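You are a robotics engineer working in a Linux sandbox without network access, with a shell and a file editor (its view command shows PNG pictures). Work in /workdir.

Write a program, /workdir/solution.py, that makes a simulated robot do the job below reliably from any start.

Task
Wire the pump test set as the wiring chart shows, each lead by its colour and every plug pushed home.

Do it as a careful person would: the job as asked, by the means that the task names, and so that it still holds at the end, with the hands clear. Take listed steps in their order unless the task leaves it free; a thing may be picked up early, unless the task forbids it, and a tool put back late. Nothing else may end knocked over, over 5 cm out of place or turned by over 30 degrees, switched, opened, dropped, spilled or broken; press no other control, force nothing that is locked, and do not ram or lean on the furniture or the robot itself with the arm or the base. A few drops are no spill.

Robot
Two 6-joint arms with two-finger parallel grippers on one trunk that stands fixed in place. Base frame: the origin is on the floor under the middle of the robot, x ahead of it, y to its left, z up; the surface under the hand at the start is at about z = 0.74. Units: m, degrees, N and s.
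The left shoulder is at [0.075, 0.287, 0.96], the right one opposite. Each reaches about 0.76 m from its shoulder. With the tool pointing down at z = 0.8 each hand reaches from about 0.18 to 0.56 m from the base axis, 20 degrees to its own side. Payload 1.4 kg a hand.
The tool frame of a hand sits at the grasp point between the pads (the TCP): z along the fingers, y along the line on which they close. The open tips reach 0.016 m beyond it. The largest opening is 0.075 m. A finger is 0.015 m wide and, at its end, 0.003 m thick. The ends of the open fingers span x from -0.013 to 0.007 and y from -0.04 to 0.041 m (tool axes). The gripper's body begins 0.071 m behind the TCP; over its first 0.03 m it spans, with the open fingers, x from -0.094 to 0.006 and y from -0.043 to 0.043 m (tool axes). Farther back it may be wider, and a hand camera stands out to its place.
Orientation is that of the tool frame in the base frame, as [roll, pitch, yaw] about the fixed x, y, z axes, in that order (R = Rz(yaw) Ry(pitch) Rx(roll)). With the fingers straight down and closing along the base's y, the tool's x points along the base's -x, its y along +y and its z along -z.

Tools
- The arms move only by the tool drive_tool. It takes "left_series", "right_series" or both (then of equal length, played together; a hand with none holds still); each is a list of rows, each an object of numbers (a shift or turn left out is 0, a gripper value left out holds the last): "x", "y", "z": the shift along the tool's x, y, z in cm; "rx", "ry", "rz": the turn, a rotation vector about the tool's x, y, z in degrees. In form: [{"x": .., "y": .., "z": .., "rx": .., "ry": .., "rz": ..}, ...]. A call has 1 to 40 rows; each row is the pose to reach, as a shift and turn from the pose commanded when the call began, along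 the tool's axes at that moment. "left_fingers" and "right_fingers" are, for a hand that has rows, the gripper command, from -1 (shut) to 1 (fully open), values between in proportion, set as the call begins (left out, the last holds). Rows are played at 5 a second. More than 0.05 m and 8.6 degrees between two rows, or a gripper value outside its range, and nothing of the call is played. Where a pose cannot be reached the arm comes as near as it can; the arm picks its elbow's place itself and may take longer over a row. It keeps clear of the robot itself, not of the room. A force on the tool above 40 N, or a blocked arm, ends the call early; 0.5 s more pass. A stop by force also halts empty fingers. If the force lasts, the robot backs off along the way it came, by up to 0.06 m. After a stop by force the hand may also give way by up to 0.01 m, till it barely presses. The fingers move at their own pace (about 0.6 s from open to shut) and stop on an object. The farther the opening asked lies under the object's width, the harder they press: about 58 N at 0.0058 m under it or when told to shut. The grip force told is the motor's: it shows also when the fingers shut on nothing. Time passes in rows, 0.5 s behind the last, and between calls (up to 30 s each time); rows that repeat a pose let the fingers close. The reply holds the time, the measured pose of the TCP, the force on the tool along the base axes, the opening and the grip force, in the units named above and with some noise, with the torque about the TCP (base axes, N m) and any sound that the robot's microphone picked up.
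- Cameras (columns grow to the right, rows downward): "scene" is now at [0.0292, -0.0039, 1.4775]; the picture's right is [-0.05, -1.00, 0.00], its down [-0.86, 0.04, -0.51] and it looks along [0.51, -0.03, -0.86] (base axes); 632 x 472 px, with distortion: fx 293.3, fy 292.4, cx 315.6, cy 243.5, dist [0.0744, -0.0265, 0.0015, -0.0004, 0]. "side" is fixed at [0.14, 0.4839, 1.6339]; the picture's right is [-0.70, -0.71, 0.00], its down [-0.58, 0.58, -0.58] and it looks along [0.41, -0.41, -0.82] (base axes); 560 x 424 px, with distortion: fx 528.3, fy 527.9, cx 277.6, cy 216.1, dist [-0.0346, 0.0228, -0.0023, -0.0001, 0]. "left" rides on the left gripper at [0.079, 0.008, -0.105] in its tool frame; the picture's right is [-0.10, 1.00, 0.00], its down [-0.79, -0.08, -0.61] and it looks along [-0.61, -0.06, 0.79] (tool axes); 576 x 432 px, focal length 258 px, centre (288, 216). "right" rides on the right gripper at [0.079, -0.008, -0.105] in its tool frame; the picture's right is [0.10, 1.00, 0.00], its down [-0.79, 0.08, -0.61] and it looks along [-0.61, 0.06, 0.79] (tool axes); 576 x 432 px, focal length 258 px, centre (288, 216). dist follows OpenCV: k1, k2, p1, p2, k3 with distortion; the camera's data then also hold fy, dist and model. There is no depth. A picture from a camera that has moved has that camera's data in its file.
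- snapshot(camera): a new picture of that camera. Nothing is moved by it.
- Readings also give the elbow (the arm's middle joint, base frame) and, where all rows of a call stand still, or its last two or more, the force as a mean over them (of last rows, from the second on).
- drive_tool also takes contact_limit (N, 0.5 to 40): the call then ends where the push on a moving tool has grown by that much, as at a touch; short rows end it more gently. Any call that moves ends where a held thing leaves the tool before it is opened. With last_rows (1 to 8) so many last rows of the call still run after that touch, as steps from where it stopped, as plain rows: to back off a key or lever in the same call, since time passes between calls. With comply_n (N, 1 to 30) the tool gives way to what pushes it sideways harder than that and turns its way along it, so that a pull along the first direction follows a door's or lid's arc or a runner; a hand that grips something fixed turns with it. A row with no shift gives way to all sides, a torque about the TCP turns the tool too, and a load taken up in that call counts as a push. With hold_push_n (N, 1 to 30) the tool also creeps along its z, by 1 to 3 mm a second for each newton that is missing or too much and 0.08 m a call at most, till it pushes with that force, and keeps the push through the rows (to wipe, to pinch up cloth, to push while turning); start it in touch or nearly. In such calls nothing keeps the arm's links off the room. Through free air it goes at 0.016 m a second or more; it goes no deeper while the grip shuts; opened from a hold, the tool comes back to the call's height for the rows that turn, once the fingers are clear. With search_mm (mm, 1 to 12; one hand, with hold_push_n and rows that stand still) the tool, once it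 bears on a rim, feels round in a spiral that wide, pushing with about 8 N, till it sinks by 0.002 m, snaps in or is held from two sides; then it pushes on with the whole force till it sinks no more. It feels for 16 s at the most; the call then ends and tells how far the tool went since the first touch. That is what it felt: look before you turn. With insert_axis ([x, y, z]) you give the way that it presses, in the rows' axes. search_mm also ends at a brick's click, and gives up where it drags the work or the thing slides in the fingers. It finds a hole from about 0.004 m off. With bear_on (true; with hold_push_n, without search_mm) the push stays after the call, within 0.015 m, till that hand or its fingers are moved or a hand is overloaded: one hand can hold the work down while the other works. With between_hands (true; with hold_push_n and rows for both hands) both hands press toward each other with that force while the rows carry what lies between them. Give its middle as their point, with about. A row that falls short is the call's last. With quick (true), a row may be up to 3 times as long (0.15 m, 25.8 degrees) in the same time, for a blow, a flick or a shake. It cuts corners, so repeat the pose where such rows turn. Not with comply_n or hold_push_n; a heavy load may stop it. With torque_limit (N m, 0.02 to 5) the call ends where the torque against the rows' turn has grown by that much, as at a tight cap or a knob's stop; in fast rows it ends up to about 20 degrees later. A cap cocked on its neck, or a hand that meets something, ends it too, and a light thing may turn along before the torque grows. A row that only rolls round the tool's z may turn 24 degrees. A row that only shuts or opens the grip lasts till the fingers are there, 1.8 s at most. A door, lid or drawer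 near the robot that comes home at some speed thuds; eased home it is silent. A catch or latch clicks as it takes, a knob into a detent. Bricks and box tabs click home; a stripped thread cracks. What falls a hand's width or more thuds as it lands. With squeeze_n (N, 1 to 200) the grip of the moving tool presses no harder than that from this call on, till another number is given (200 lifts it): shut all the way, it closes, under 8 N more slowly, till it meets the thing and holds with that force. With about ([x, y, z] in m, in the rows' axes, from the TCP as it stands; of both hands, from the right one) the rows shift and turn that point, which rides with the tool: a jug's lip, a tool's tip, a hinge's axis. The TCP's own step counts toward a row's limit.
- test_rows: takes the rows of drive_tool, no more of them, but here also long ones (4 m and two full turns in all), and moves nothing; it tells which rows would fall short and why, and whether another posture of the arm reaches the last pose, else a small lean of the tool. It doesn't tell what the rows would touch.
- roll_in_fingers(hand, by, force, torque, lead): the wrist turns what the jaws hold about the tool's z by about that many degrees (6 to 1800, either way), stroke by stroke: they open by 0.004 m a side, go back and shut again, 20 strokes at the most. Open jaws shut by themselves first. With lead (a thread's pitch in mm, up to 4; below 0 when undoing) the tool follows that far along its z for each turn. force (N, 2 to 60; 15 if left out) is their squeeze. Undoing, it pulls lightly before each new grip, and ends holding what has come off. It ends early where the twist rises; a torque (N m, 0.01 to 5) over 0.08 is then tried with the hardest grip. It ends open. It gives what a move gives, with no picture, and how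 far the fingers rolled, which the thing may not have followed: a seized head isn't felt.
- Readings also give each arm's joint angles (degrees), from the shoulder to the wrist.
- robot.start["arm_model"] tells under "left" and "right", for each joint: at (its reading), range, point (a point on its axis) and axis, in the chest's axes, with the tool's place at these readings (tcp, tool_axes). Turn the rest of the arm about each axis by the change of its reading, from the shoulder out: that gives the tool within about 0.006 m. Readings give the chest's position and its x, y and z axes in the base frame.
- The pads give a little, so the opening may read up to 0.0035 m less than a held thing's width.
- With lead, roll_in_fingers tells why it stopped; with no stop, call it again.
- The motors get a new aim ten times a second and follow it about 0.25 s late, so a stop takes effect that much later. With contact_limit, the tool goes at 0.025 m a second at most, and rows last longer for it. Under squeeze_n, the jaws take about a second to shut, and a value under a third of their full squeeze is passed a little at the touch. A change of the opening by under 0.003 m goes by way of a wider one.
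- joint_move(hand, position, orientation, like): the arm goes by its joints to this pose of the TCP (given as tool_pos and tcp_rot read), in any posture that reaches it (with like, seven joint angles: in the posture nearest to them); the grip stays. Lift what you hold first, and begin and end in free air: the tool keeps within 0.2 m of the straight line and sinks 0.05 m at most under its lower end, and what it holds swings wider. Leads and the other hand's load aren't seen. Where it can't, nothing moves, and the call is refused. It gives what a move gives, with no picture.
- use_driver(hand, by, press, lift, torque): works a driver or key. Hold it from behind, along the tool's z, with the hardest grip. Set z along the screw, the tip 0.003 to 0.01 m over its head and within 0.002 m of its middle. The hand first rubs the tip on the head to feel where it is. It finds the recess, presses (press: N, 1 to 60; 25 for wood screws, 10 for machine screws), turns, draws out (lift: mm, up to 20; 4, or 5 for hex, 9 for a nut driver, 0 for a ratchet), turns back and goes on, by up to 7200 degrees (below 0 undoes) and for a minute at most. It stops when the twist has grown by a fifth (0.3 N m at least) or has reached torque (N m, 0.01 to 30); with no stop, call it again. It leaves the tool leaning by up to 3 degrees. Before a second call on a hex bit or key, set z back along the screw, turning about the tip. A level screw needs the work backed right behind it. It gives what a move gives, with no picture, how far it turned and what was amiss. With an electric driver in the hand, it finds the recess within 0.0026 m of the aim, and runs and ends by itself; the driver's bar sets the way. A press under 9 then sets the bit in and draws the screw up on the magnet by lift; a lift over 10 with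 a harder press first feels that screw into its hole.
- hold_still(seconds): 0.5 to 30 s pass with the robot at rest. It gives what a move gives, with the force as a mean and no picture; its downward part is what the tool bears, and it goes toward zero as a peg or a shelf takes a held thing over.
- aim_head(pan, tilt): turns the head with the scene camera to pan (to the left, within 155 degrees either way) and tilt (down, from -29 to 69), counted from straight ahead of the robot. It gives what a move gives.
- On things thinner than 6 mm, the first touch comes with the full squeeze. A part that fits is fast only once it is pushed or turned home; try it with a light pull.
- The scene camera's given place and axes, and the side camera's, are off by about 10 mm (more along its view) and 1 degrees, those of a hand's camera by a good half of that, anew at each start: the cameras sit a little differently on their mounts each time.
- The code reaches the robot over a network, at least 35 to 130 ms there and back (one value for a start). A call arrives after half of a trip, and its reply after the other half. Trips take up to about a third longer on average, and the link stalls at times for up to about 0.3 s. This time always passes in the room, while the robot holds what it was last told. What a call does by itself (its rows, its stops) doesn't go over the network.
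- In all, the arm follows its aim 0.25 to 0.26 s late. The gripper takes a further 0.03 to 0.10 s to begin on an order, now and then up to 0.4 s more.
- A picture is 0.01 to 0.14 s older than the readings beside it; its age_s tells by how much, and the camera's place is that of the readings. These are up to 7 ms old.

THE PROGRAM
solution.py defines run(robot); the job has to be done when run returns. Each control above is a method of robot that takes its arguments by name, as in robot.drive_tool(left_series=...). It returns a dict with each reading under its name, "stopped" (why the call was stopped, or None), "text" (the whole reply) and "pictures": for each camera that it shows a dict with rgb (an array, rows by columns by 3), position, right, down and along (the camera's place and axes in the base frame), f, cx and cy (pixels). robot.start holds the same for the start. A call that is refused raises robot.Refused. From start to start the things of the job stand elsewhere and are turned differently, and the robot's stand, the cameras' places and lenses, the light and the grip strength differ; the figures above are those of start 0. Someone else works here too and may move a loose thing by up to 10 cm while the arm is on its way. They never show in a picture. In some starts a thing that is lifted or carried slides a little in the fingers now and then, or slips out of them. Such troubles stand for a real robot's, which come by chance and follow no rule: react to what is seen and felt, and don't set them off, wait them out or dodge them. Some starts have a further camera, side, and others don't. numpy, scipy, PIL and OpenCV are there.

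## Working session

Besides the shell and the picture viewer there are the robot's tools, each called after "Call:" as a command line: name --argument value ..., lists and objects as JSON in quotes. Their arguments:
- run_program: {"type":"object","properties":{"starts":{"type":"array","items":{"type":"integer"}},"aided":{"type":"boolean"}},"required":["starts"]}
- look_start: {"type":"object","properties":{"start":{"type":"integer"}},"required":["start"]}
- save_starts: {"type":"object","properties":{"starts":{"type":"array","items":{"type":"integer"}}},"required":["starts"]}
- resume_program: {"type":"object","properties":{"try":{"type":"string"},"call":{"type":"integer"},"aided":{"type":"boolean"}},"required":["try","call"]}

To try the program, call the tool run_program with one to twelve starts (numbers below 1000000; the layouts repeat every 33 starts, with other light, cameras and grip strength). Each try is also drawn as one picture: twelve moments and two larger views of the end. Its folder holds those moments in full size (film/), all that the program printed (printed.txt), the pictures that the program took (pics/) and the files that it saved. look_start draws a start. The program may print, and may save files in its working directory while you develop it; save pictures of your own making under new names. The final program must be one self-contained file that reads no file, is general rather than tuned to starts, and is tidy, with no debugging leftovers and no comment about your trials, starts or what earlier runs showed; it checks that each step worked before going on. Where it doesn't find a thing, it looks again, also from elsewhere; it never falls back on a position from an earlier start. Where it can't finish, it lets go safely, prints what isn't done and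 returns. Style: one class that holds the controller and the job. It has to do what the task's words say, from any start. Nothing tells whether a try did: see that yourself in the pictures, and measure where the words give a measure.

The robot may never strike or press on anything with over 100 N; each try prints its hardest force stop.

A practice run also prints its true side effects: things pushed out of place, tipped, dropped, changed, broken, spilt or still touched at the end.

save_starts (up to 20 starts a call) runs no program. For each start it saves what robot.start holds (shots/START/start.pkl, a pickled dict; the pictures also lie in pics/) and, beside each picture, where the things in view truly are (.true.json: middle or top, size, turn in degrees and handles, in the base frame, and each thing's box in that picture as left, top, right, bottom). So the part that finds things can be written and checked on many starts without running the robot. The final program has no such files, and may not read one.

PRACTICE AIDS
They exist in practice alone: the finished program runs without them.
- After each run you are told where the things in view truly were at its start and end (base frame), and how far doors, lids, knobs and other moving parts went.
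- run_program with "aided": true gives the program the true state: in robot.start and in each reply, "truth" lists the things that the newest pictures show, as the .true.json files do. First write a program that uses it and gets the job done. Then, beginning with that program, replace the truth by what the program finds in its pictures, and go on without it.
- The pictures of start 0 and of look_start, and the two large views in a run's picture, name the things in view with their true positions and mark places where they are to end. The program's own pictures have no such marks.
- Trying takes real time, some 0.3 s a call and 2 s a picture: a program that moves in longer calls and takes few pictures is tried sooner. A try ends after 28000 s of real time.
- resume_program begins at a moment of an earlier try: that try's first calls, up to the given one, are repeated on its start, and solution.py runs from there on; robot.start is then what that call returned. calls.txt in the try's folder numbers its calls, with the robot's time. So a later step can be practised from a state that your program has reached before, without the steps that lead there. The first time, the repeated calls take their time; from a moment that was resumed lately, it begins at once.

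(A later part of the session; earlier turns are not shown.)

Call:
run_program --starts '[0,1,2,3]' --aided true

```text
start 0: the program ran to its end; ended at 804 s after 634 calls; force stops 1, the hardest at 40 N; side effects: none; picture: runs/021_start0/film.png
truly, at the start (base frame, m): blue patch lead middle [0.295, -0.019, 0.743]; blue plug middle [0.296, 0.209, 0.746], turned 0.0 degrees; blue plug middle [0.295, -0.247, 0.746], turned 0.0 degrees; red patch lead middle [0.35, 0.039, 0.743]; red plug middle [0.356, 0.267, 0.746], turned -1.0 degrees; red plug middle [0.344, -0.189, 0.746], turned -1.0 degrees; yellow patch lead middle [0.371, -0.074, 0.743]; yellow plug middle [0.375, 0.153, 0.746], turned -1.0 degrees; yellow plug middle [0.367, -0.302, 0.746], turned -1.0 degrees; black patch lead middle [0.407, 0.067, 0.743]; black plug middle [0.42, 0.295, 0.746], turned -3.0 degrees; black plug middle [0.394, -0.16, 0.746], turned -3.0 degrees; brown patch lead middle [0.457, -0.117, 0.743]; brown plug middle [0.475, 0.11, 0.746], turned -4.0 degrees; brown plug middle [0.439, -0.344, 0.746], turned -4.0 degrees
truly, at the end (base frame, m): blue patch lead middle [0.384, -0.131, 0.763]; blue plug middle [0.498, -0.04, 0.785], turned -88.0 degrees; blue plug middle [0.498, -0.218, 0.785], turned 90.0 degrees; red patch lead middle [0.369, 0.014, 0.762]; red plug middle [0.273, 0.107, 0.746], turned 5.0 degrees; red plug middle [0.498, 0.099, 0.785], turned 91.0 degrees; yellow patch lead middle [0.414, -0.134, 0.762]; yellow plug middle [0.496, -0.08, 0.785], turned -92.0 degrees; yellow plug middle [0.498, -0.26, 0.785], turned 91.0 degrees; black patch lead middle [0.441, 0.091, 0.778]; black plug middle [0.498, 0.248, 0.785],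 turned -88.0 degrees; black plug middle [0.496, 0.06, 0.785], turned 92.0 degrees; brown patch lead middle [0.455, -0.118, 0.743]; brown plug middle [0.474, 0.109, 0.746], turned -5.0 degrees; brown plug middle [0.434, -0.345, 0.746], turned -6.0 degrees; torn diaphragm middle [0.34, 0.59, 0.749], turned -20.0 degrees
calls 633 done 7 cpu 87

start 1: the program crashed; ended at 763 s after 621 calls; force stops 4, the hardest at 40 N; side effects: ts yellow lead b is still touched; picture: runs/021_start1/film.png
truly, at the start (base frame, m): blue patch lead middle [0.316, -0.106, 0.743]; blue plug middle [0.317, 0.122, 0.746], turned 0.0 degrees; blue plug middle [0.315, -0.334, 0.746], turned 0.0 degrees; red patch lead middle [0.349, -0.016, 0.743]; red plug middle [0.348, 0.212, 0.746], turned 0.0 degrees; red plug middle [0.35, -0.244, 0.746], turned 0.0 degrees; yellow patch lead middle [0.374, -0.124, 0.743]; yellow plug middle [0.384, 0.104, 0.746], turned -3.0 degrees; yellow plug middle [0.363, -0.352, 0.746], turned -3.0 degrees; black patch lead middle [0.451, 0.031, 0.743]; black plug middle [0.439, 0.258, 0.746], turned 3.0 degrees; black plug middle [0.463, -0.197, 0.746], turned 3.0 degrees; brown patch lead middle [0.47, -0.061, 0.743]; brown plug middle [0.46, 0.167, 0.746], turned 3.0 degrees; brown plug middle [0.48, -0.289, 0.746], turned 3.0 degrees
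truly, at the end (base frame, m): blue patch lead middle [0.384, -0.182, 0.766]; blue plug middle [0.498, -0.09, 0.785], turned 89.0 degrees; blue plug middle [0.498, -0.268, 0.785], turned 90.0 degrees; red patch lead middle [0.387, 0.134, 0.764]; red plug middle [0.498, 0.241, 0.785], turned -90.0 degrees; red plug middle [0.498, 0.05, 0.785], turned 92.0 degrees; yellow patch lead middle [0.344, -0.165, 0.743]; yellow plug middle [0.383, 0.051, 0.746], turned -9.0 degrees; yellow plug middle [0.403, -0.308, 0.747], turned 90.0 degrees; black patch lead middle [0.381, 0.089, 0.754]; black plug middle [0.444, 0.27, 0.747], turned -40.0 degrees; black plug middle [0.498, 0.01, 0.785], turned 91.0 degrees; brown patch lead middle [0.377, -0.035, 0.761]; brown plug middle [0.498, -0.05, 0.785], turned -90.0 degrees; brown plug middle [0.372, -0.194, 0.746], turned -155.0 degrees; torn diaphragm middle [0.34, 0.54, 0.749], turned -20.0 degrees
calls 620 done 6 cpu 81
Traceback (most recent call last):
  File "solution.py", line 1092, in run
    try: w.work()
         ~~~~~~^^
  File "solution.py", line 1021, in work
    self.wire(plug, socket, plan)
    ~~~~~~~~~^^^^^^^^^^^^^^^^^^^^
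  File "solution.py", line 1082, in wire
    super().wire(plug, socket, plan); s.log('  done' if socket.done else '  NOT DONE')
    ~~~~~~~~~~~~^^^^^^^^^^^^^^^^^^^^
  File "solution.py", line 1006, in wire
    self.lay_down(hand, grip)
    ~~~~~~~~~~~~~^^^^^^^^^^^^
  File "solution.py", line 1084, in lay_down
    def lay_down(s, *a): s.log('  lay down'); super().lay_down(*a)
                                              ~~~~~~~~~~~~~~~~^^^^
  File "solution.py", line 933, in lay_down
    self.land(hand)
    ~~~~~~~~~^^^^^^
  File "solution.py", line 881, in land
    self.move(hand, raised(self.pose(hand), -max(drop, 0.004)), pace=0.2)
    ~~~~~~~~~^^^^^^^^^^^^^^^^^^^^^^^^^^^^^^^^^^^^^^^^^^^^^^^^^^^^^^^^^^^^
  File "solution.py", line 300, in move
    raise Setback(f"the {hand} hand was {self.reply['stopped']}")
<run_path>.Setback: the right hand was stopped in row 5 (right hand): the force on the tool passed its limit at 40 N (the readings are from after the stop); the commanded pose is now the measured one

start 2: the program crashed; ended at 371 s after 266 calls; force stops 0; side effects: none; picture: runs/021_start2/film.png
truly, at the start (base frame, m): blue patch lead middle [0.264, -0.164, 0.743]; blue plug middle [0.26, 0.064, 0.746], turned 1.0 degrees; blue plug middle [0.267, -0.392, 0.746], turned 1.0 degrees; red patch lead middle [0.308, 0.084, 0.743]; red plug middle [0.33, 0.31, 0.746], turned -6.0 degrees; red plug middle [0.285, -0.143, 0.746], turned -6.0 degrees; yellow patch lead middle [0.324, -0.108, 0.743]; yellow plug middle [0.332, 0.119, 0.746], turned -2.0 degrees; yellow plug middle [0.317, -0.336, 0.746], turned -2.0 degrees; black patch lead middle [0.409, 0.047, 0.743]; black plug middle [0.427, 0.274, 0.746], turned -6.0 degrees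; black plug middle [0.424, -0.177, 0.746], turned 10.0 degrees; brown patch lead middle [0.386, -0.073, 0.744]; brown plug middle [0.408, 0.153, 0.746], turned -9.0 degrees; brown plug middle [0.402, -0.298, 0.746], turned 13.0 degrees
truly, at the end (base frame, m): blue patch lead middle [0.264, -0.164, 0.743]; blue plug middle [0.26, 0.064, 0.746], turned 1.0 degrees; blue plug middle [0.267, -0.392, 0.746], turned 1.0 degrees; red patch lead middle [0.296, 0.095, 0.743]; red plug middle [0.387, 0.295, 0.746], turned -44.0 degrees; red plug middle [0.29, -0.127, 0.746], turned 5.0 degrees; yellow patch lead middle [0.327, -0.189, 0.759]; yellow plug middle [0.411, -0.072, 0.747], turned -105.0 degrees; yellow plug middle [0.447, -0.31, 0.785], turned -90.0 degrees; black patch lead middle [0.385, 0.045, 0.77]; black plug middle [0.447, 0.199, 0.785], turned -89.0 degrees; black plug middle [0.447, 0.009, 0.785], turned 95.0 degrees; brown patch lead middle [0.415, -0.075, 0.743]; brown plug middle [0.4, 0.151, 0.746], turned 3.0 degrees; brown plug middle [0.398, -0.302, 0.746], turned -12.0 degrees; torn diaphragm middle [0.29, 0.54, 0.749], turned -20.0 degrees
calls 265 done 3 cpu 56
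Traceback (most recent call last):
  File "solution.py", line 1092, in run
    try: w.work()
         ~~~~~~^^
  File "solution.py", line 1021, in work
    self.wire(plug, socket, plan)
    ~~~~~~~~~^^^^^^^^^^^^^^^^^^^^
  File "solution.py", line 1082, in wire
    super().wire(plug, socket, plan); s.log('  done' if socket.done else '  NOT DONE')
    ~~~~~~~~~~~~^^^^^^^^^^^^^^^^^^^^
  File "solution.py", line 1006, in wire
    self.lay_down(hand, grip)
    ~~~~~~~~~~~~~^^^^^^^^^^^^
  File "solution.py", line 1084, in lay_down
    def lay_down(s, *a): s.log('  lay down'); super().lay_down(*a)
                                              ~~~~~~~~~~~~~~~~^^^^
  File "solution.py", line 935, in lay_down
    self.move(hand, raised(self.pose(hand), 0.07))
    ~~~~~~~~~^^^^^^^^^^^^^^^^^^^^^^^^^^^^^^^^^^^^^
  File "solution.py", line 300, in move
    raise Setback(f"the {hand} hand was {self.reply['stopped']}")
<run_path>.Setback: the right hand was stopped in row 3 (right hand): the held thing left the tool; the commanded pose is now the measured one

start 3: the program ran to its end; ended at 1085 s after 798 calls; force stops 0; side effects: none; picture: runs/021_start3/film.png
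truly, at the start (base frame, m): blue patch lead middle [0.257, -0.13, 0.743]; blue plug middle [0.269, 0.098, 0.746], turned -3.0 degrees; blue plug middle [0.244, -0.358, 0.746], turned -3.0 degrees; red patch lead middle [0.4, -0.008, 0.745]; red plug middle [0.294, 0.191, 0.746], turned 32.0 degrees; red plug middle [0.429, -0.225, 0.746], turned -13.0 degrees; yellow patch lead middle [0.395, -0.099, 0.744]; yellow plug middle [0.449, 0.121, 0.746], turned 170.0 degrees; yellow plug middle [0.358, -0.322, 0.746], turned -3.0 degrees; black patch lead middle [0.377, 0.011, 0.746]; black plug middle [0.379, 0.238, 0.746], turned -4.0 degrees; black plug middle [0.343, -0.213, 0.746], turned -18.0 degrees; brown patch lead middle [0.387, -0.1, 0.743]; brown plug middle [0.391, 0.128, 0.747], turned 0.0 degrees; brown plug middle [0.398, -0.328, 0.746], turned 1.0 degrees
truly, at the end (base frame, m): blue patch lead middle [0.333, -0.185, 0.766]; blue plug middle [0.448, -0.09, 0.785], turned -89.0 degrees; blue plug middle [0.448, -0.268, 0.785], turned 89.0 degrees; red patch lead middle [0.356, 0.137, 0.759]; red plug middle [0.448, 0.241, 0.785], turned 88.0 degrees; red plug middle [0.448, 0.05, 0.785], turned 91.0 degrees; yellow patch lead middle [0.334, -0.21, 0.761]; yellow plug middle [0.448, -0.13, 0.785], turned 89.0 degrees; yellow plug middle [0.446, -0.31, 0.785], turned 90.0 degrees; black patch lead middle [0.299, 0.033, 0.745]; black plug middle [0.397, 0.205, 0.749], turned -68.0 degrees; black plug middle [0.33, -0.181, 0.746], turned -161.0 degrees; brown patch lead middle [0.339, -0.08, 0.745]; brown plug middle [0.394, 0.138, 0.746], turned -20.0 degrees; brown plug middle [0.356, -0.299, 0.746], turned 16.0 degrees; torn diaphragm middle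 [0.29, 0.54, 0.749], turned -20.0 degrees
calls 797 done 6 cpu 146
```

```bash
cd /workdir && wc -l src/*.py dev/*.py && cat build.sh && cat src/p1_head.py src/p2_arm.py
```

```text
   178 src/p1_head.py
   191 src/p2_arm.py
   257 src/p3_see.py
   104 src/p4_plugs.py
   302 src/p5_job.py
    17 dev/a1.py
    14 dev/a2.py
    31 dev/a3.py
    13 dev/a4.py
    18 dev/a5.py
    48 dev/base.py
    73 dev/base2.py
    23 dev/base3.py
    11 dev/base4.py
    48 dev/face0.py
     6 dev/fresh.py
    28 dev/kin.py
    32 dev/m1.py
    32 dev/off.py
    15 dev/sheet.py
    17 dev/t1.py
    38 dev/t10.py
    35 dev/t11.py
    11 dev/t12.py
    18 dev/t13.py
    28 dev/t2.py
    17 dev/t3.py
    35 dev/t4.py
    23 dev/t5.py
    13 dev/t6.py
    36 dev/t7.py
    32 dev/t8.py
    19 dev/t9.py
    58 dev/track0.py
    24 dev/util.py
     5 dev/v1.py
    17 dev/v2.py
    11 dev/v3.py
    63 dev/wrap.py
  1941 total
#!/bin/bash
cd /workdir; cat src/p*.py > v/final.py
if [ "$1" = final ]; then cp v/final.py solution.py; else cat v/final.py dev/wrap.py > solution.py; fi
python3 -m py_compile solution.py && wc -l solution.py
"""Wire the pump test set: find the boxes, read their labels, and plug in five leads.

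Poses are 4 x 4 matrices. A plug's frame lies where its pin leaves the body, a socket's
frame on the panel; both have x along the pin and z up, so they coincide when it is home.
"""
from itertools import product
from types import SimpleNamespace as Record

import cv2
import numpy as np
from numpy.linalg import inv, norm
from scipy.optimize import linear_sum_assignment
from scipy.spatial.transform import Rotation

HANDS = ("left", "right")
SIDE = {"left": 1, "right": -1}
TABLE = 0.74

# The arms: joint stiffness (N m / rad), how far a joint's reading may be off and its play
# (rad), and a posture from which inverse kinematics starts.
STIFFNESS = np.array([80, 80, 80, 10, 10, 10])
JOINT_ERROR, JOINT_PLAY = np.radians([1, 1.3, 1.3, 2, 2, 2.2]), np.radians(0.4)
POSTURE = np.radians([0, 25, 110, 20, 90, 0])

# The wiring chart: the two sockets of each lead.
CHART = {
    "red": (("ARRAY", "+"), ("CONTROLLER", "P+")),
    "black": (("ARRAY", "_"), ("CONTROLLER", "P-")),
    "brown": (("CONTROLLER", "U"), ("MOTOR", "U")),
    "blue": (("CONTROLLER", "V"), ("MOTOR", "V")),
    "yellow": (("CONTROLLER", "W"), ("MOTOR", "W")),
}

# Front panels: width, sockets from left to right, and the labels to be found over them.
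PANELS = {
    "ARRAY": (0.096, (0.021, -0.021), ("+", "_")),
    "CONTROLLER": (0.234, (0.09, 0.05, -0.01, -0.05, -0.09), ("P+", "P-", "U", "V", "W")),
    "MOTOR": (0.136, (0.042, 0.0, -0.042), ("U", "V", "W")),
}
# What stands on a box: how far behind its panel that begins, and how high above the sockets.
ROOFS = {"ARRAY": (0, 0.054), "CONTROLLER": (0.004, 0.074), "MOTOR": (0.015, 0.1)}
SOCKET_HEIGHT, SOCKET_RADIUS, PANEL_TOP = 0.045, 0.009, 0.054
LABEL_LINE, TITLE_LINE, LETTER_UNIT, INK_PIXEL = 0.0147, 0.0355, 0.00094, 0.00025

# A plug: its pin, and its body, boot and cable as cones of (x, radius) to (x, radius).
PIN, BODY, PLUG_RADIUS = 0.016, 0.032, 0.0065
CONES = (((0, PLUG_RADIUS), (-BODY, PLUG_RADIUS)), ((-BODY, 0.0047), (-0.043, 0.003)),
         ((-0.043, 0.0024), (-0.05, 0.0024)), ((-0.05, 0.0024), (-0.056, 0.0024)))

# How each colour differs from the bench in log(R/G), log(G/B): direction and strength.
TINTS = {"red": (-3, 0.9), "black": (-126, 0.25), "brown": (26, 0.28), "blue": (-133, 0.9),
         "yellow": (89, 0.95)}
VEIL = 20

# One finger in the tool frame, with y counted outward from its pad.
FINGER_BACK = np.array([(0.004, 0.0022, 0.0155), (0.004, 0.007, -0.0114), (0.004, 0.0098, -0.0194),
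                        (0.004, 0.0188, -0.0407), (0.003, 0.026, -0.054), (0.003, 0.026, -0.068)])
FINGER_FRONT = np.array([(0.003, 0, 0.0157), (-0.0074, 0, 0.0155), (-0.0205, 0, 0.0009),
                         (-0.0437, 0.001, -0.0276), (-0.064, 0, -0.041), (-0.089, 0, -0.048)])
# The gripper's body and the camera, as opposite corners.
HAND_BLOCKS = (((-0.094, -0.044, -0.13), (0.006, 0.044, -0.071)),
               ((0.052, -0.028, -0.14), (0.1, 0.028, -0.095)))
FULL_GAP, PICK_GAP = 0.075, 0.024

# A plug is held with the fingers tilted along it and its front this far ahead of the TCP.
TILT, OVERHANG = 37, 0.029


def arc(x, y, a, b, start, end):
    angles = np.radians(np.linspace(start, end, 16))
    return list(zip(x + a * np.cos(angles), y + b * np.sin(angles)))


def bowl(low, right):
    bend = arc(right - 3.4, (12.95 + low) / 2, 3.4, (12.95 - low) / 2, 90, -90)
    return [(2.8, 12.95), *bend, (2.8, low)]


# The lettering of the panels as (advance, strokes); "_" is the long minus sign.
STEM = [(2.85, -2), (2.85, 16)]
GLYPHS = {
    "A": (14.8, [[(1.3, -2), (7.4, 14.4), (13.5, -2)], [(4, 4.7), (11, 4.7)]]),
    "C": (14.8, [arc(7.9, 7.05, 5.6, 6.1, 30, 330)]),
    "E": (13.7, [STEM, [(2.8, 12.95), (11.2, 12.95)], [(2.8, 7.1), (10.6, 7.1)],
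                 [(2.8, 1.15), (11.6, 1.15)]]),
    "L": (12.5, [STEM, [(2.8, 1.15), (10.7, 1.15)]]),
    "M": (17.1, [STEM, [(3.4, 15), (8.5, 0.2), (13.7, 15)], [(14.3, -2), (14.3, 16)]]),
    "N": (14.8, [STEM, [(3, 14), (11.9, 0)], [(12.1, -2), (12.1, 16)]]),
    "O": (15.9, [arc(7.95, 7.05, 5.65, 6.1, 0, 180), arc(7.95, 7.05, 5.65, 6.1, 180, 360)]),
    "P": (13.7, [STEM, bowl(6.1, 11.5)]),
    "R": (14.8, [STEM, bowl(6.5, 12.1), [(8.8, 6.3), (13.8, -2)]]),
    "T": (12.5, [[(6.25, -2), (6.25, 13)], [(1.5, 12.95), (11, 12.95)]]),
    "U": (14.8, [[(2.7, 16), *arc(7.4, 5.2, 4.7, 4.2, 180, 360), (12.1, 16)]]),
    "V": (13.7, [[(1, 16), (6.85, 0), (12.7, 16)]]),
    "W": (19.3, [[(1.1, 16), (5.4, -0.4), (9.65, 14.4), (13.9, -0.4), (18.2, 16)]]),
    "Y": (13.7, [[(0.8, 16), (6.85, 6.2), (12.9, 16)], [(6.85, 6.2), (6.85, -2)]]),
    "+": (12.0, [[(2, 6.8), (10, 6.8)], [(6, 2.8), (6, 10.8)]]),
    "-": (6.8, [[(2, 5.3), (4.8, 5.3)]]),
    "_": (12.0, [[(1, 5.6), (11, 5.6)]]),
}


def frame(position=(0, 0, 0), yaw=0.0, roll=0.0, tilt=0.0):
    """A pose turned to the left by yaw, rolled about its x, then with its x raised by tilt."""
    pose = np.eye(4)
    pose[:3, :3] = Rotation.from_euler("ZXY", [yaw, roll, -tilt], degrees=True).as_matrix()
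    pose[:3, 3] = position
    return pose


def hand_frame(position, yaw=0.0, roll=0.0, tilt=0.0):
    """A tool pose: fingers straight down at tilt 0, pointing along yaw at tilt 90."""
    return frame(position, yaw, roll, tilt) @ np.diag([-1.0, 1, -1, 1])


def hand_angles(pose):
    """The yaw, roll and tilt of a tool pose."""
    turn = Rotation.from_matrix(pose[:3, :3] * [-1, 1, -1])
    return turn.as_euler("ZXY", degrees=True) * [1, 1, -1]


def twist(step):
    pose = np.eye(4)
    pose[:3, :3], pose[:3, 3] = Rotation.from_rotvec(step[3:6]).as_matrix(), step[:3]
    return pose


def untwist(pose):
    return np.r_[pose[:3, 3], Rotation.from_matrix(pose[:3, :3]).as_rotvec()]


def carry(pose, points):
    return np.asarray(points) @ pose[:3, :3].T + pose[:3, 3]


def heading(pose):
    return np.degrees(np.arctan2(pose[1, 0], pose[0, 0]))


def doubt(millimetres, degrees):
    """The covariance of a pose, along and about its own axes."""
    return np.diag(np.r_[np.ones(3) * millimetres / 1000, np.ones(3) * np.radians(degrees)] ** 2)


def project(view, points):
    local = (np.asarray(points) - view.eye[:3, 3]) @ view.eye[:3, :3]
    return view.centre + view.focal * local[..., :2] / np.maximum(local[..., 2:], 1e-3)


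def sample(image, pixels):
    grid = np.clip(pixels, -9, 9999).astype(np.float32).reshape(len(pixels), -1, 2)
    values = cv2.remap(image, grid, None, cv2.INTER_LINEAR, borderMode=cv2.BORDER_REPLICATE)
    return values.reshape(pixels.shape[:-1] + image.shape[2:])


def segments(line, length):
    """Cut a polyline into pieces of about that length: (starts, ends)."""
    cuts = [np.linspace(a, b, max(2, int(round(norm(b - a) / length)) + 1))
            for a, b in zip(line[:-1], line[1:])]
    return np.vstack([cut[:-1] for cut in cuts]), np.vstack([cut[1:] for cut in cuts])


def ramp(value, zero, one):
    return np.clip((value - zero) / (one - zero), 0, 1)




def raised(pose, height, back=0.0):
    return frame((-back, 0, height)) @ pose


def corners(low, high):
    return np.array(list(product(*zip(low, high))))


class Setback(Exception):
    """A step did not work out."""


class Wiring:
    """The controller of both arms and the wiring job."""

    def __init__(self, robot):
        self.robot, self.reply = robot, robot.start
        self.arms = {hand: self.load_arm(hand) for hand in HANDS}
        # What is learnt on the way: each arm's joint errors, then each box's x, y and yaw.
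        self.state = np.zeros(21)
        self.state_cov = np.diag(np.r_[JOINT_ERROR, JOINT_ERROR, np.full(9, 0.1)] ** 2)
        self.boxes, self.sockets, self.plugs = {}, [], []
        self.sounds = ""

    # ------------------------------------------------------------------ arms

    def load_arm(self, hand):
        start = self.robot.start
        model, chest = start["arm_model"][hand], frame(start["chest position"])
        chest[:3, :3] = np.transpose(start["chest axes"])
        used = np.flatnonzero(norm(model["axis"], axis=1) > 0.5)
        axes = np.array(model["axis"])[used] @ chest[:3, :3].T
        tool = frame(model["tcp"])
        tool[:3, :3] = Rotation.from_matrix(np.transpose(model["tool_axes"])).as_matrix()
        mount = inv(self.read_pose(hand)) @ self.camera_pose(start["pictures"][hand])
        return Record(used=used, at=np.radians(model["at"])[used], tool=chest @ tool,
                      limits=np.radians(model["range"])[used].T, told_mount=mount, mount=mount,
                      points=carry(chest, model["point"])[used], slot=6 * HANDS.index(hand) + np.arange(6),
                      axes=axes / norm(axes, axis=1, keepdims=True))

    def read_pose(self, hand):
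        pose = frame(self.reply[hand + "_tool_pos"])
        pose[:3, :3] = Rotation.from_euler("xyz", self.reply[hand + "_tcp_rot"], True).as_matrix()
        return pose

    def angles(self, hand):
        return np.radians(self.reply[hand + "_joint angles"])[self.arms[hand].used]

    def gap(self, hand):
        return self.reply[hand + "_finger_gap"]

    def forward(self, hand, angles, point=(0, 0, 0)):
        """The tool's pose at these joint angles, and the Jacobian of a point on the tool."""
        arm, pose, links = self.arms[hand], np.eye(4), np.tile(np.eye(4), (6, 1, 1))
        links[:, :3, :3] = Rotation.from_rotvec(arm.axes * (angles - arm.at)[:, None]).as_matrix()
        links[:, :3, 3] = arm.points - np.einsum("nij,nj->ni", links[:, :3, :3], arm.points)
        points, axes = [], []
        for link, origin, axis in zip(links, arm.points, arm.axes):
            pose = pose @ link
            points.append(carry(pose, origin))
            axes.append(pose[:3, :3] @ axis)
        pose = pose @ arm.tool
        return pose, np.hstack([np.cross(axes, carry(pose, point) - points), axes]).T

    def inverse(self, hand, target, angles=POSTURE):
        """The joint angles for a tool pose, and the degrees they keep from their limits."""
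        weights = np.array([1, 1, 1, 0.2, 0.2, 0.2])
        for _ in range(25):
            pose, slopes = self.forward(hand, angles)
            error = weights * np.r_[(target - pose)[:3, 3], untwist(target @ inv(pose))[3:]]
            if norm(error) < 5e-5:
                return angles, self.margin(hand, angles)
            slopes = weights[:, None] * slopes
            step = np.linalg.solve(slopes.T @ slopes + 1e-4 * np.eye(6), slopes.T @ error)
            angles = angles + step * min(1, 0.5 / np.abs(step).max())
        return angles, -90

    def margin(self, hand, angles):
        low, high = self.arms[hand].limits
        return np.degrees(np.minimum(angles - low, high - angles).min())

    def correction(self, hand, angles, state):
        """What takes the tool's pose as read to where the tool truly is."""
        truly = self.forward(hand, angles + state[self.arms[hand].slot])[0]
        return truly @ inv(self.forward(hand, angles)[0])

    def pose(self, hand):
        return self.correction(hand, self.angles(hand), self.state) @ self.read_pose(hand)

    def learn(self, hand, noise, misfit):
        """A Kalman update of the state, by a misfit that would be zero if it were right."""
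        rest = misfit(self.state)
        slopes = np.transpose([(misfit(self.state + step) - rest) / 1e-5 for step in np.eye(21) * 1e-5])
        play = slopes[:, self.arms[hand].slot] * JOINT_PLAY
        spread = slopes @ self.state_cov @ slopes.T + noise + play @ play.T
        surprise = rest @ np.linalg.solve(spread, rest) / len(rest)
        self.debug3 = surprise
        gain = self.state_cov @ slopes.T @ inv(spread) / max(1, surprise / 3)
        self.state = self.state - gain @ rest
        self.state_cov = self.state_cov - gain @ slopes @ self.state_cov

    def play(self, hand, steps, **options):
        """Drive a hand through poses that are given in its present tool frame."""
        units = np.r_[np.full(3, 100), np.full(3, np.degrees(1))]
        rows = [dict(zip(("x", "y", "z", "rx", "ry", "rz"), (untwist(step) * units).tolist()))
                for step in steps]
        try:
            self.reply = self.robot.drive_tool(**{hand + "_series": rows}, **options)
        except self.robot.Refused as refusal:
            raise Setback(f"a move of the {hand} hand was refused ({refusal})") from refusal
        self.sounds += str(self.reply.get("heard", ""))

    def set_gap(self, hand, width):
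        if abs(self.gap(hand) - width) > 0.002:
            self.play(hand, [np.eye(4)], **{hand + "_fingers": 2 * width / FULL_GAP - 1})

    @staticmethod
    def path(poses, pace=1.0):
        """Evenly spaced tool poses from the first of these poses through the others."""
        points, rows = [np.r_[pose[:3, 3], hand_angles(pose)] for pose in poses], []
        for start, end in zip(points, points[1:]):
            count = max(norm((end - start)[:3]) / 0.03, np.abs(end - start)[3:].sum() / 8) / pace
            rows += [hand_frame(point[:3], *point[3:])
                     for point in np.linspace(start, end, int(count) + 2)[1:]]
        return rows

    def move(self, hand, *poses, pace=1.0):
        rows = [self.pose(hand)] + self.path([self.pose(hand), *poses], pace)
        for first in range(0, len(rows) - 1, 40):
            self.play(hand, [inv(rows[first]) @ row for row in rows[first + 1:first + 41]])
            if self.reply["stopped"]:
                raise Setback(f"the {hand} hand was {self.reply['stopped']}")

    def settle(self, hand, target, tolerance, point=(0, 0, 0)):
        """Repeat a move until a point of the tool is there, in spite of sag and friction."""
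        for _ in range(6):
            error = inv(self.pose(hand)) @ target
            if norm(carry(error, point) - point) < tolerance and norm(untwist(error)[3:]) < 0.025:
                return
            self.move(hand, target, pace=0.4)

    def pressing(self, hand, angles, point, force):
        """The joint angles to aim at, so that the soft joints press with a force at a point."""
        return angles + self.forward(hand, angles, point)[1][:3].T @ force / STIFFNESS

    def push(self, hand, point, direction, profile):
        """Press a point of the tool along a direction, through stages of (advance, force)."""
        angles = self.angles(hand)
        start, steps, stages = self.forward(hand, angles)[0], [], np.array([(0, 0), *profile])
        for stage, following in zip(stages, stages[1:]):
            count = np.max(np.abs(following - stage) / (0.0025, 3))
            for advance, force in np.linspace(stage, following, int(count) + 2)[1:]:
                angles = self.inverse(hand, frame(direction * advance) @ start, angles)[0]
                aim = self.pressing(hand, angles, point, direction * force)
                steps.append(inv(start) @ self.forward(hand, aim)[0])
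        self.play(hand, steps)

    # ------------------------------------------------------------------ keeping clear

    def hand_points(self, gap):
        """Points along the edges of the fingers, the gripper's body and the camera."""
        lines = [self.finger(part, side, gap) for part in (FINGER_BACK, FINGER_FRONT) for side in (1, -1)]
        lines += [corners(*block)[[0, 1, 3, 2, 6, 7, 5, 4, 0, 2, 3, 7, 6, 4, 5, 1]] for block in HAND_BLOCKS]
        return np.vstack([np.r_[segments(line, 0.01)[0], line] for line in lines])

    def fingertip_level(self, pose, gap):
        tips = np.r_[FINGER_BACK[:1], FINGER_FRONT[:2]]
        return min(carry(pose, self.finger(tips, side, gap))[:, 2].min() for side in (1, -1))

    def blocks(self):
        """The boxes and the plugs in them, as (pose, lower corner, upper corner)."""
        for name, box in self.boxes.items():
            pose, half, (behind, top) = self.box_pose(box), PANELS[name][0] / 2 + 0.002, ROOFS[name]
            yield pose, (0, -half, -SOCKET_HEIGHT), (0.1, half, PANEL_TOP)
            yield pose, (behind, -half, 0), (0.1, half, top)
        for socket in self.sockets:
            if socket.done:
                yield self.socket_pose(socket), (-0.05, -0.007, -0.007), (0, 0.007, 0.007)

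    def clearances(self, poses, points):
        """For each tool pose, how near these points of the hand come to a box or a plug in one."""
        cloud, gaps = np.array([carry(pose, points) for pose in poses]), [np.ones(len(poses))]
        for pose, low, high in self.blocks():
            local = carry(inv(pose), cloud)
            gaps.append(norm(local - np.clip(local, low, high), axis=2).min(axis=1))
        return np.min(gaps, axis=0)

    def travel(self, hand, goal, load=np.zeros((0, 3))):
        """Go to a pose by the most direct way that is clear, with the other hand parked."""
        self.park(HANDS[hand == "left"])
        start, points = self.pose(hand), np.r_[self.hand_points(self.gap(hand)), load]
        wanted = min(0.03, 0.9 * self.clearances([start, goal], points).min())
        ways = [[goal]] + [[raised(start, up, back), raised(goal, up, back), goal] for up, back in
                           ((0.01, 0.03), (0.02, 0.06), (0.06, 0.03), (0.06, 0.09), (0.11, 0.05))]
        self.move(hand, *max(ways, key=lambda way: min(
            wanted, self.clearances(self.path([start, *way], 0.5), points).min())))

    def park(self, hand):
        start, goal = self.pose(hand), hand_frame((0.26, 0.4 * SIDE[hand], 0.98))
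        if norm(start[:3, 3] - goal[:3, 3]) > 0.05:
            self.move(hand, raised(start, max(0, 0.93 - start[2, 3]), 0.02), goal)
```

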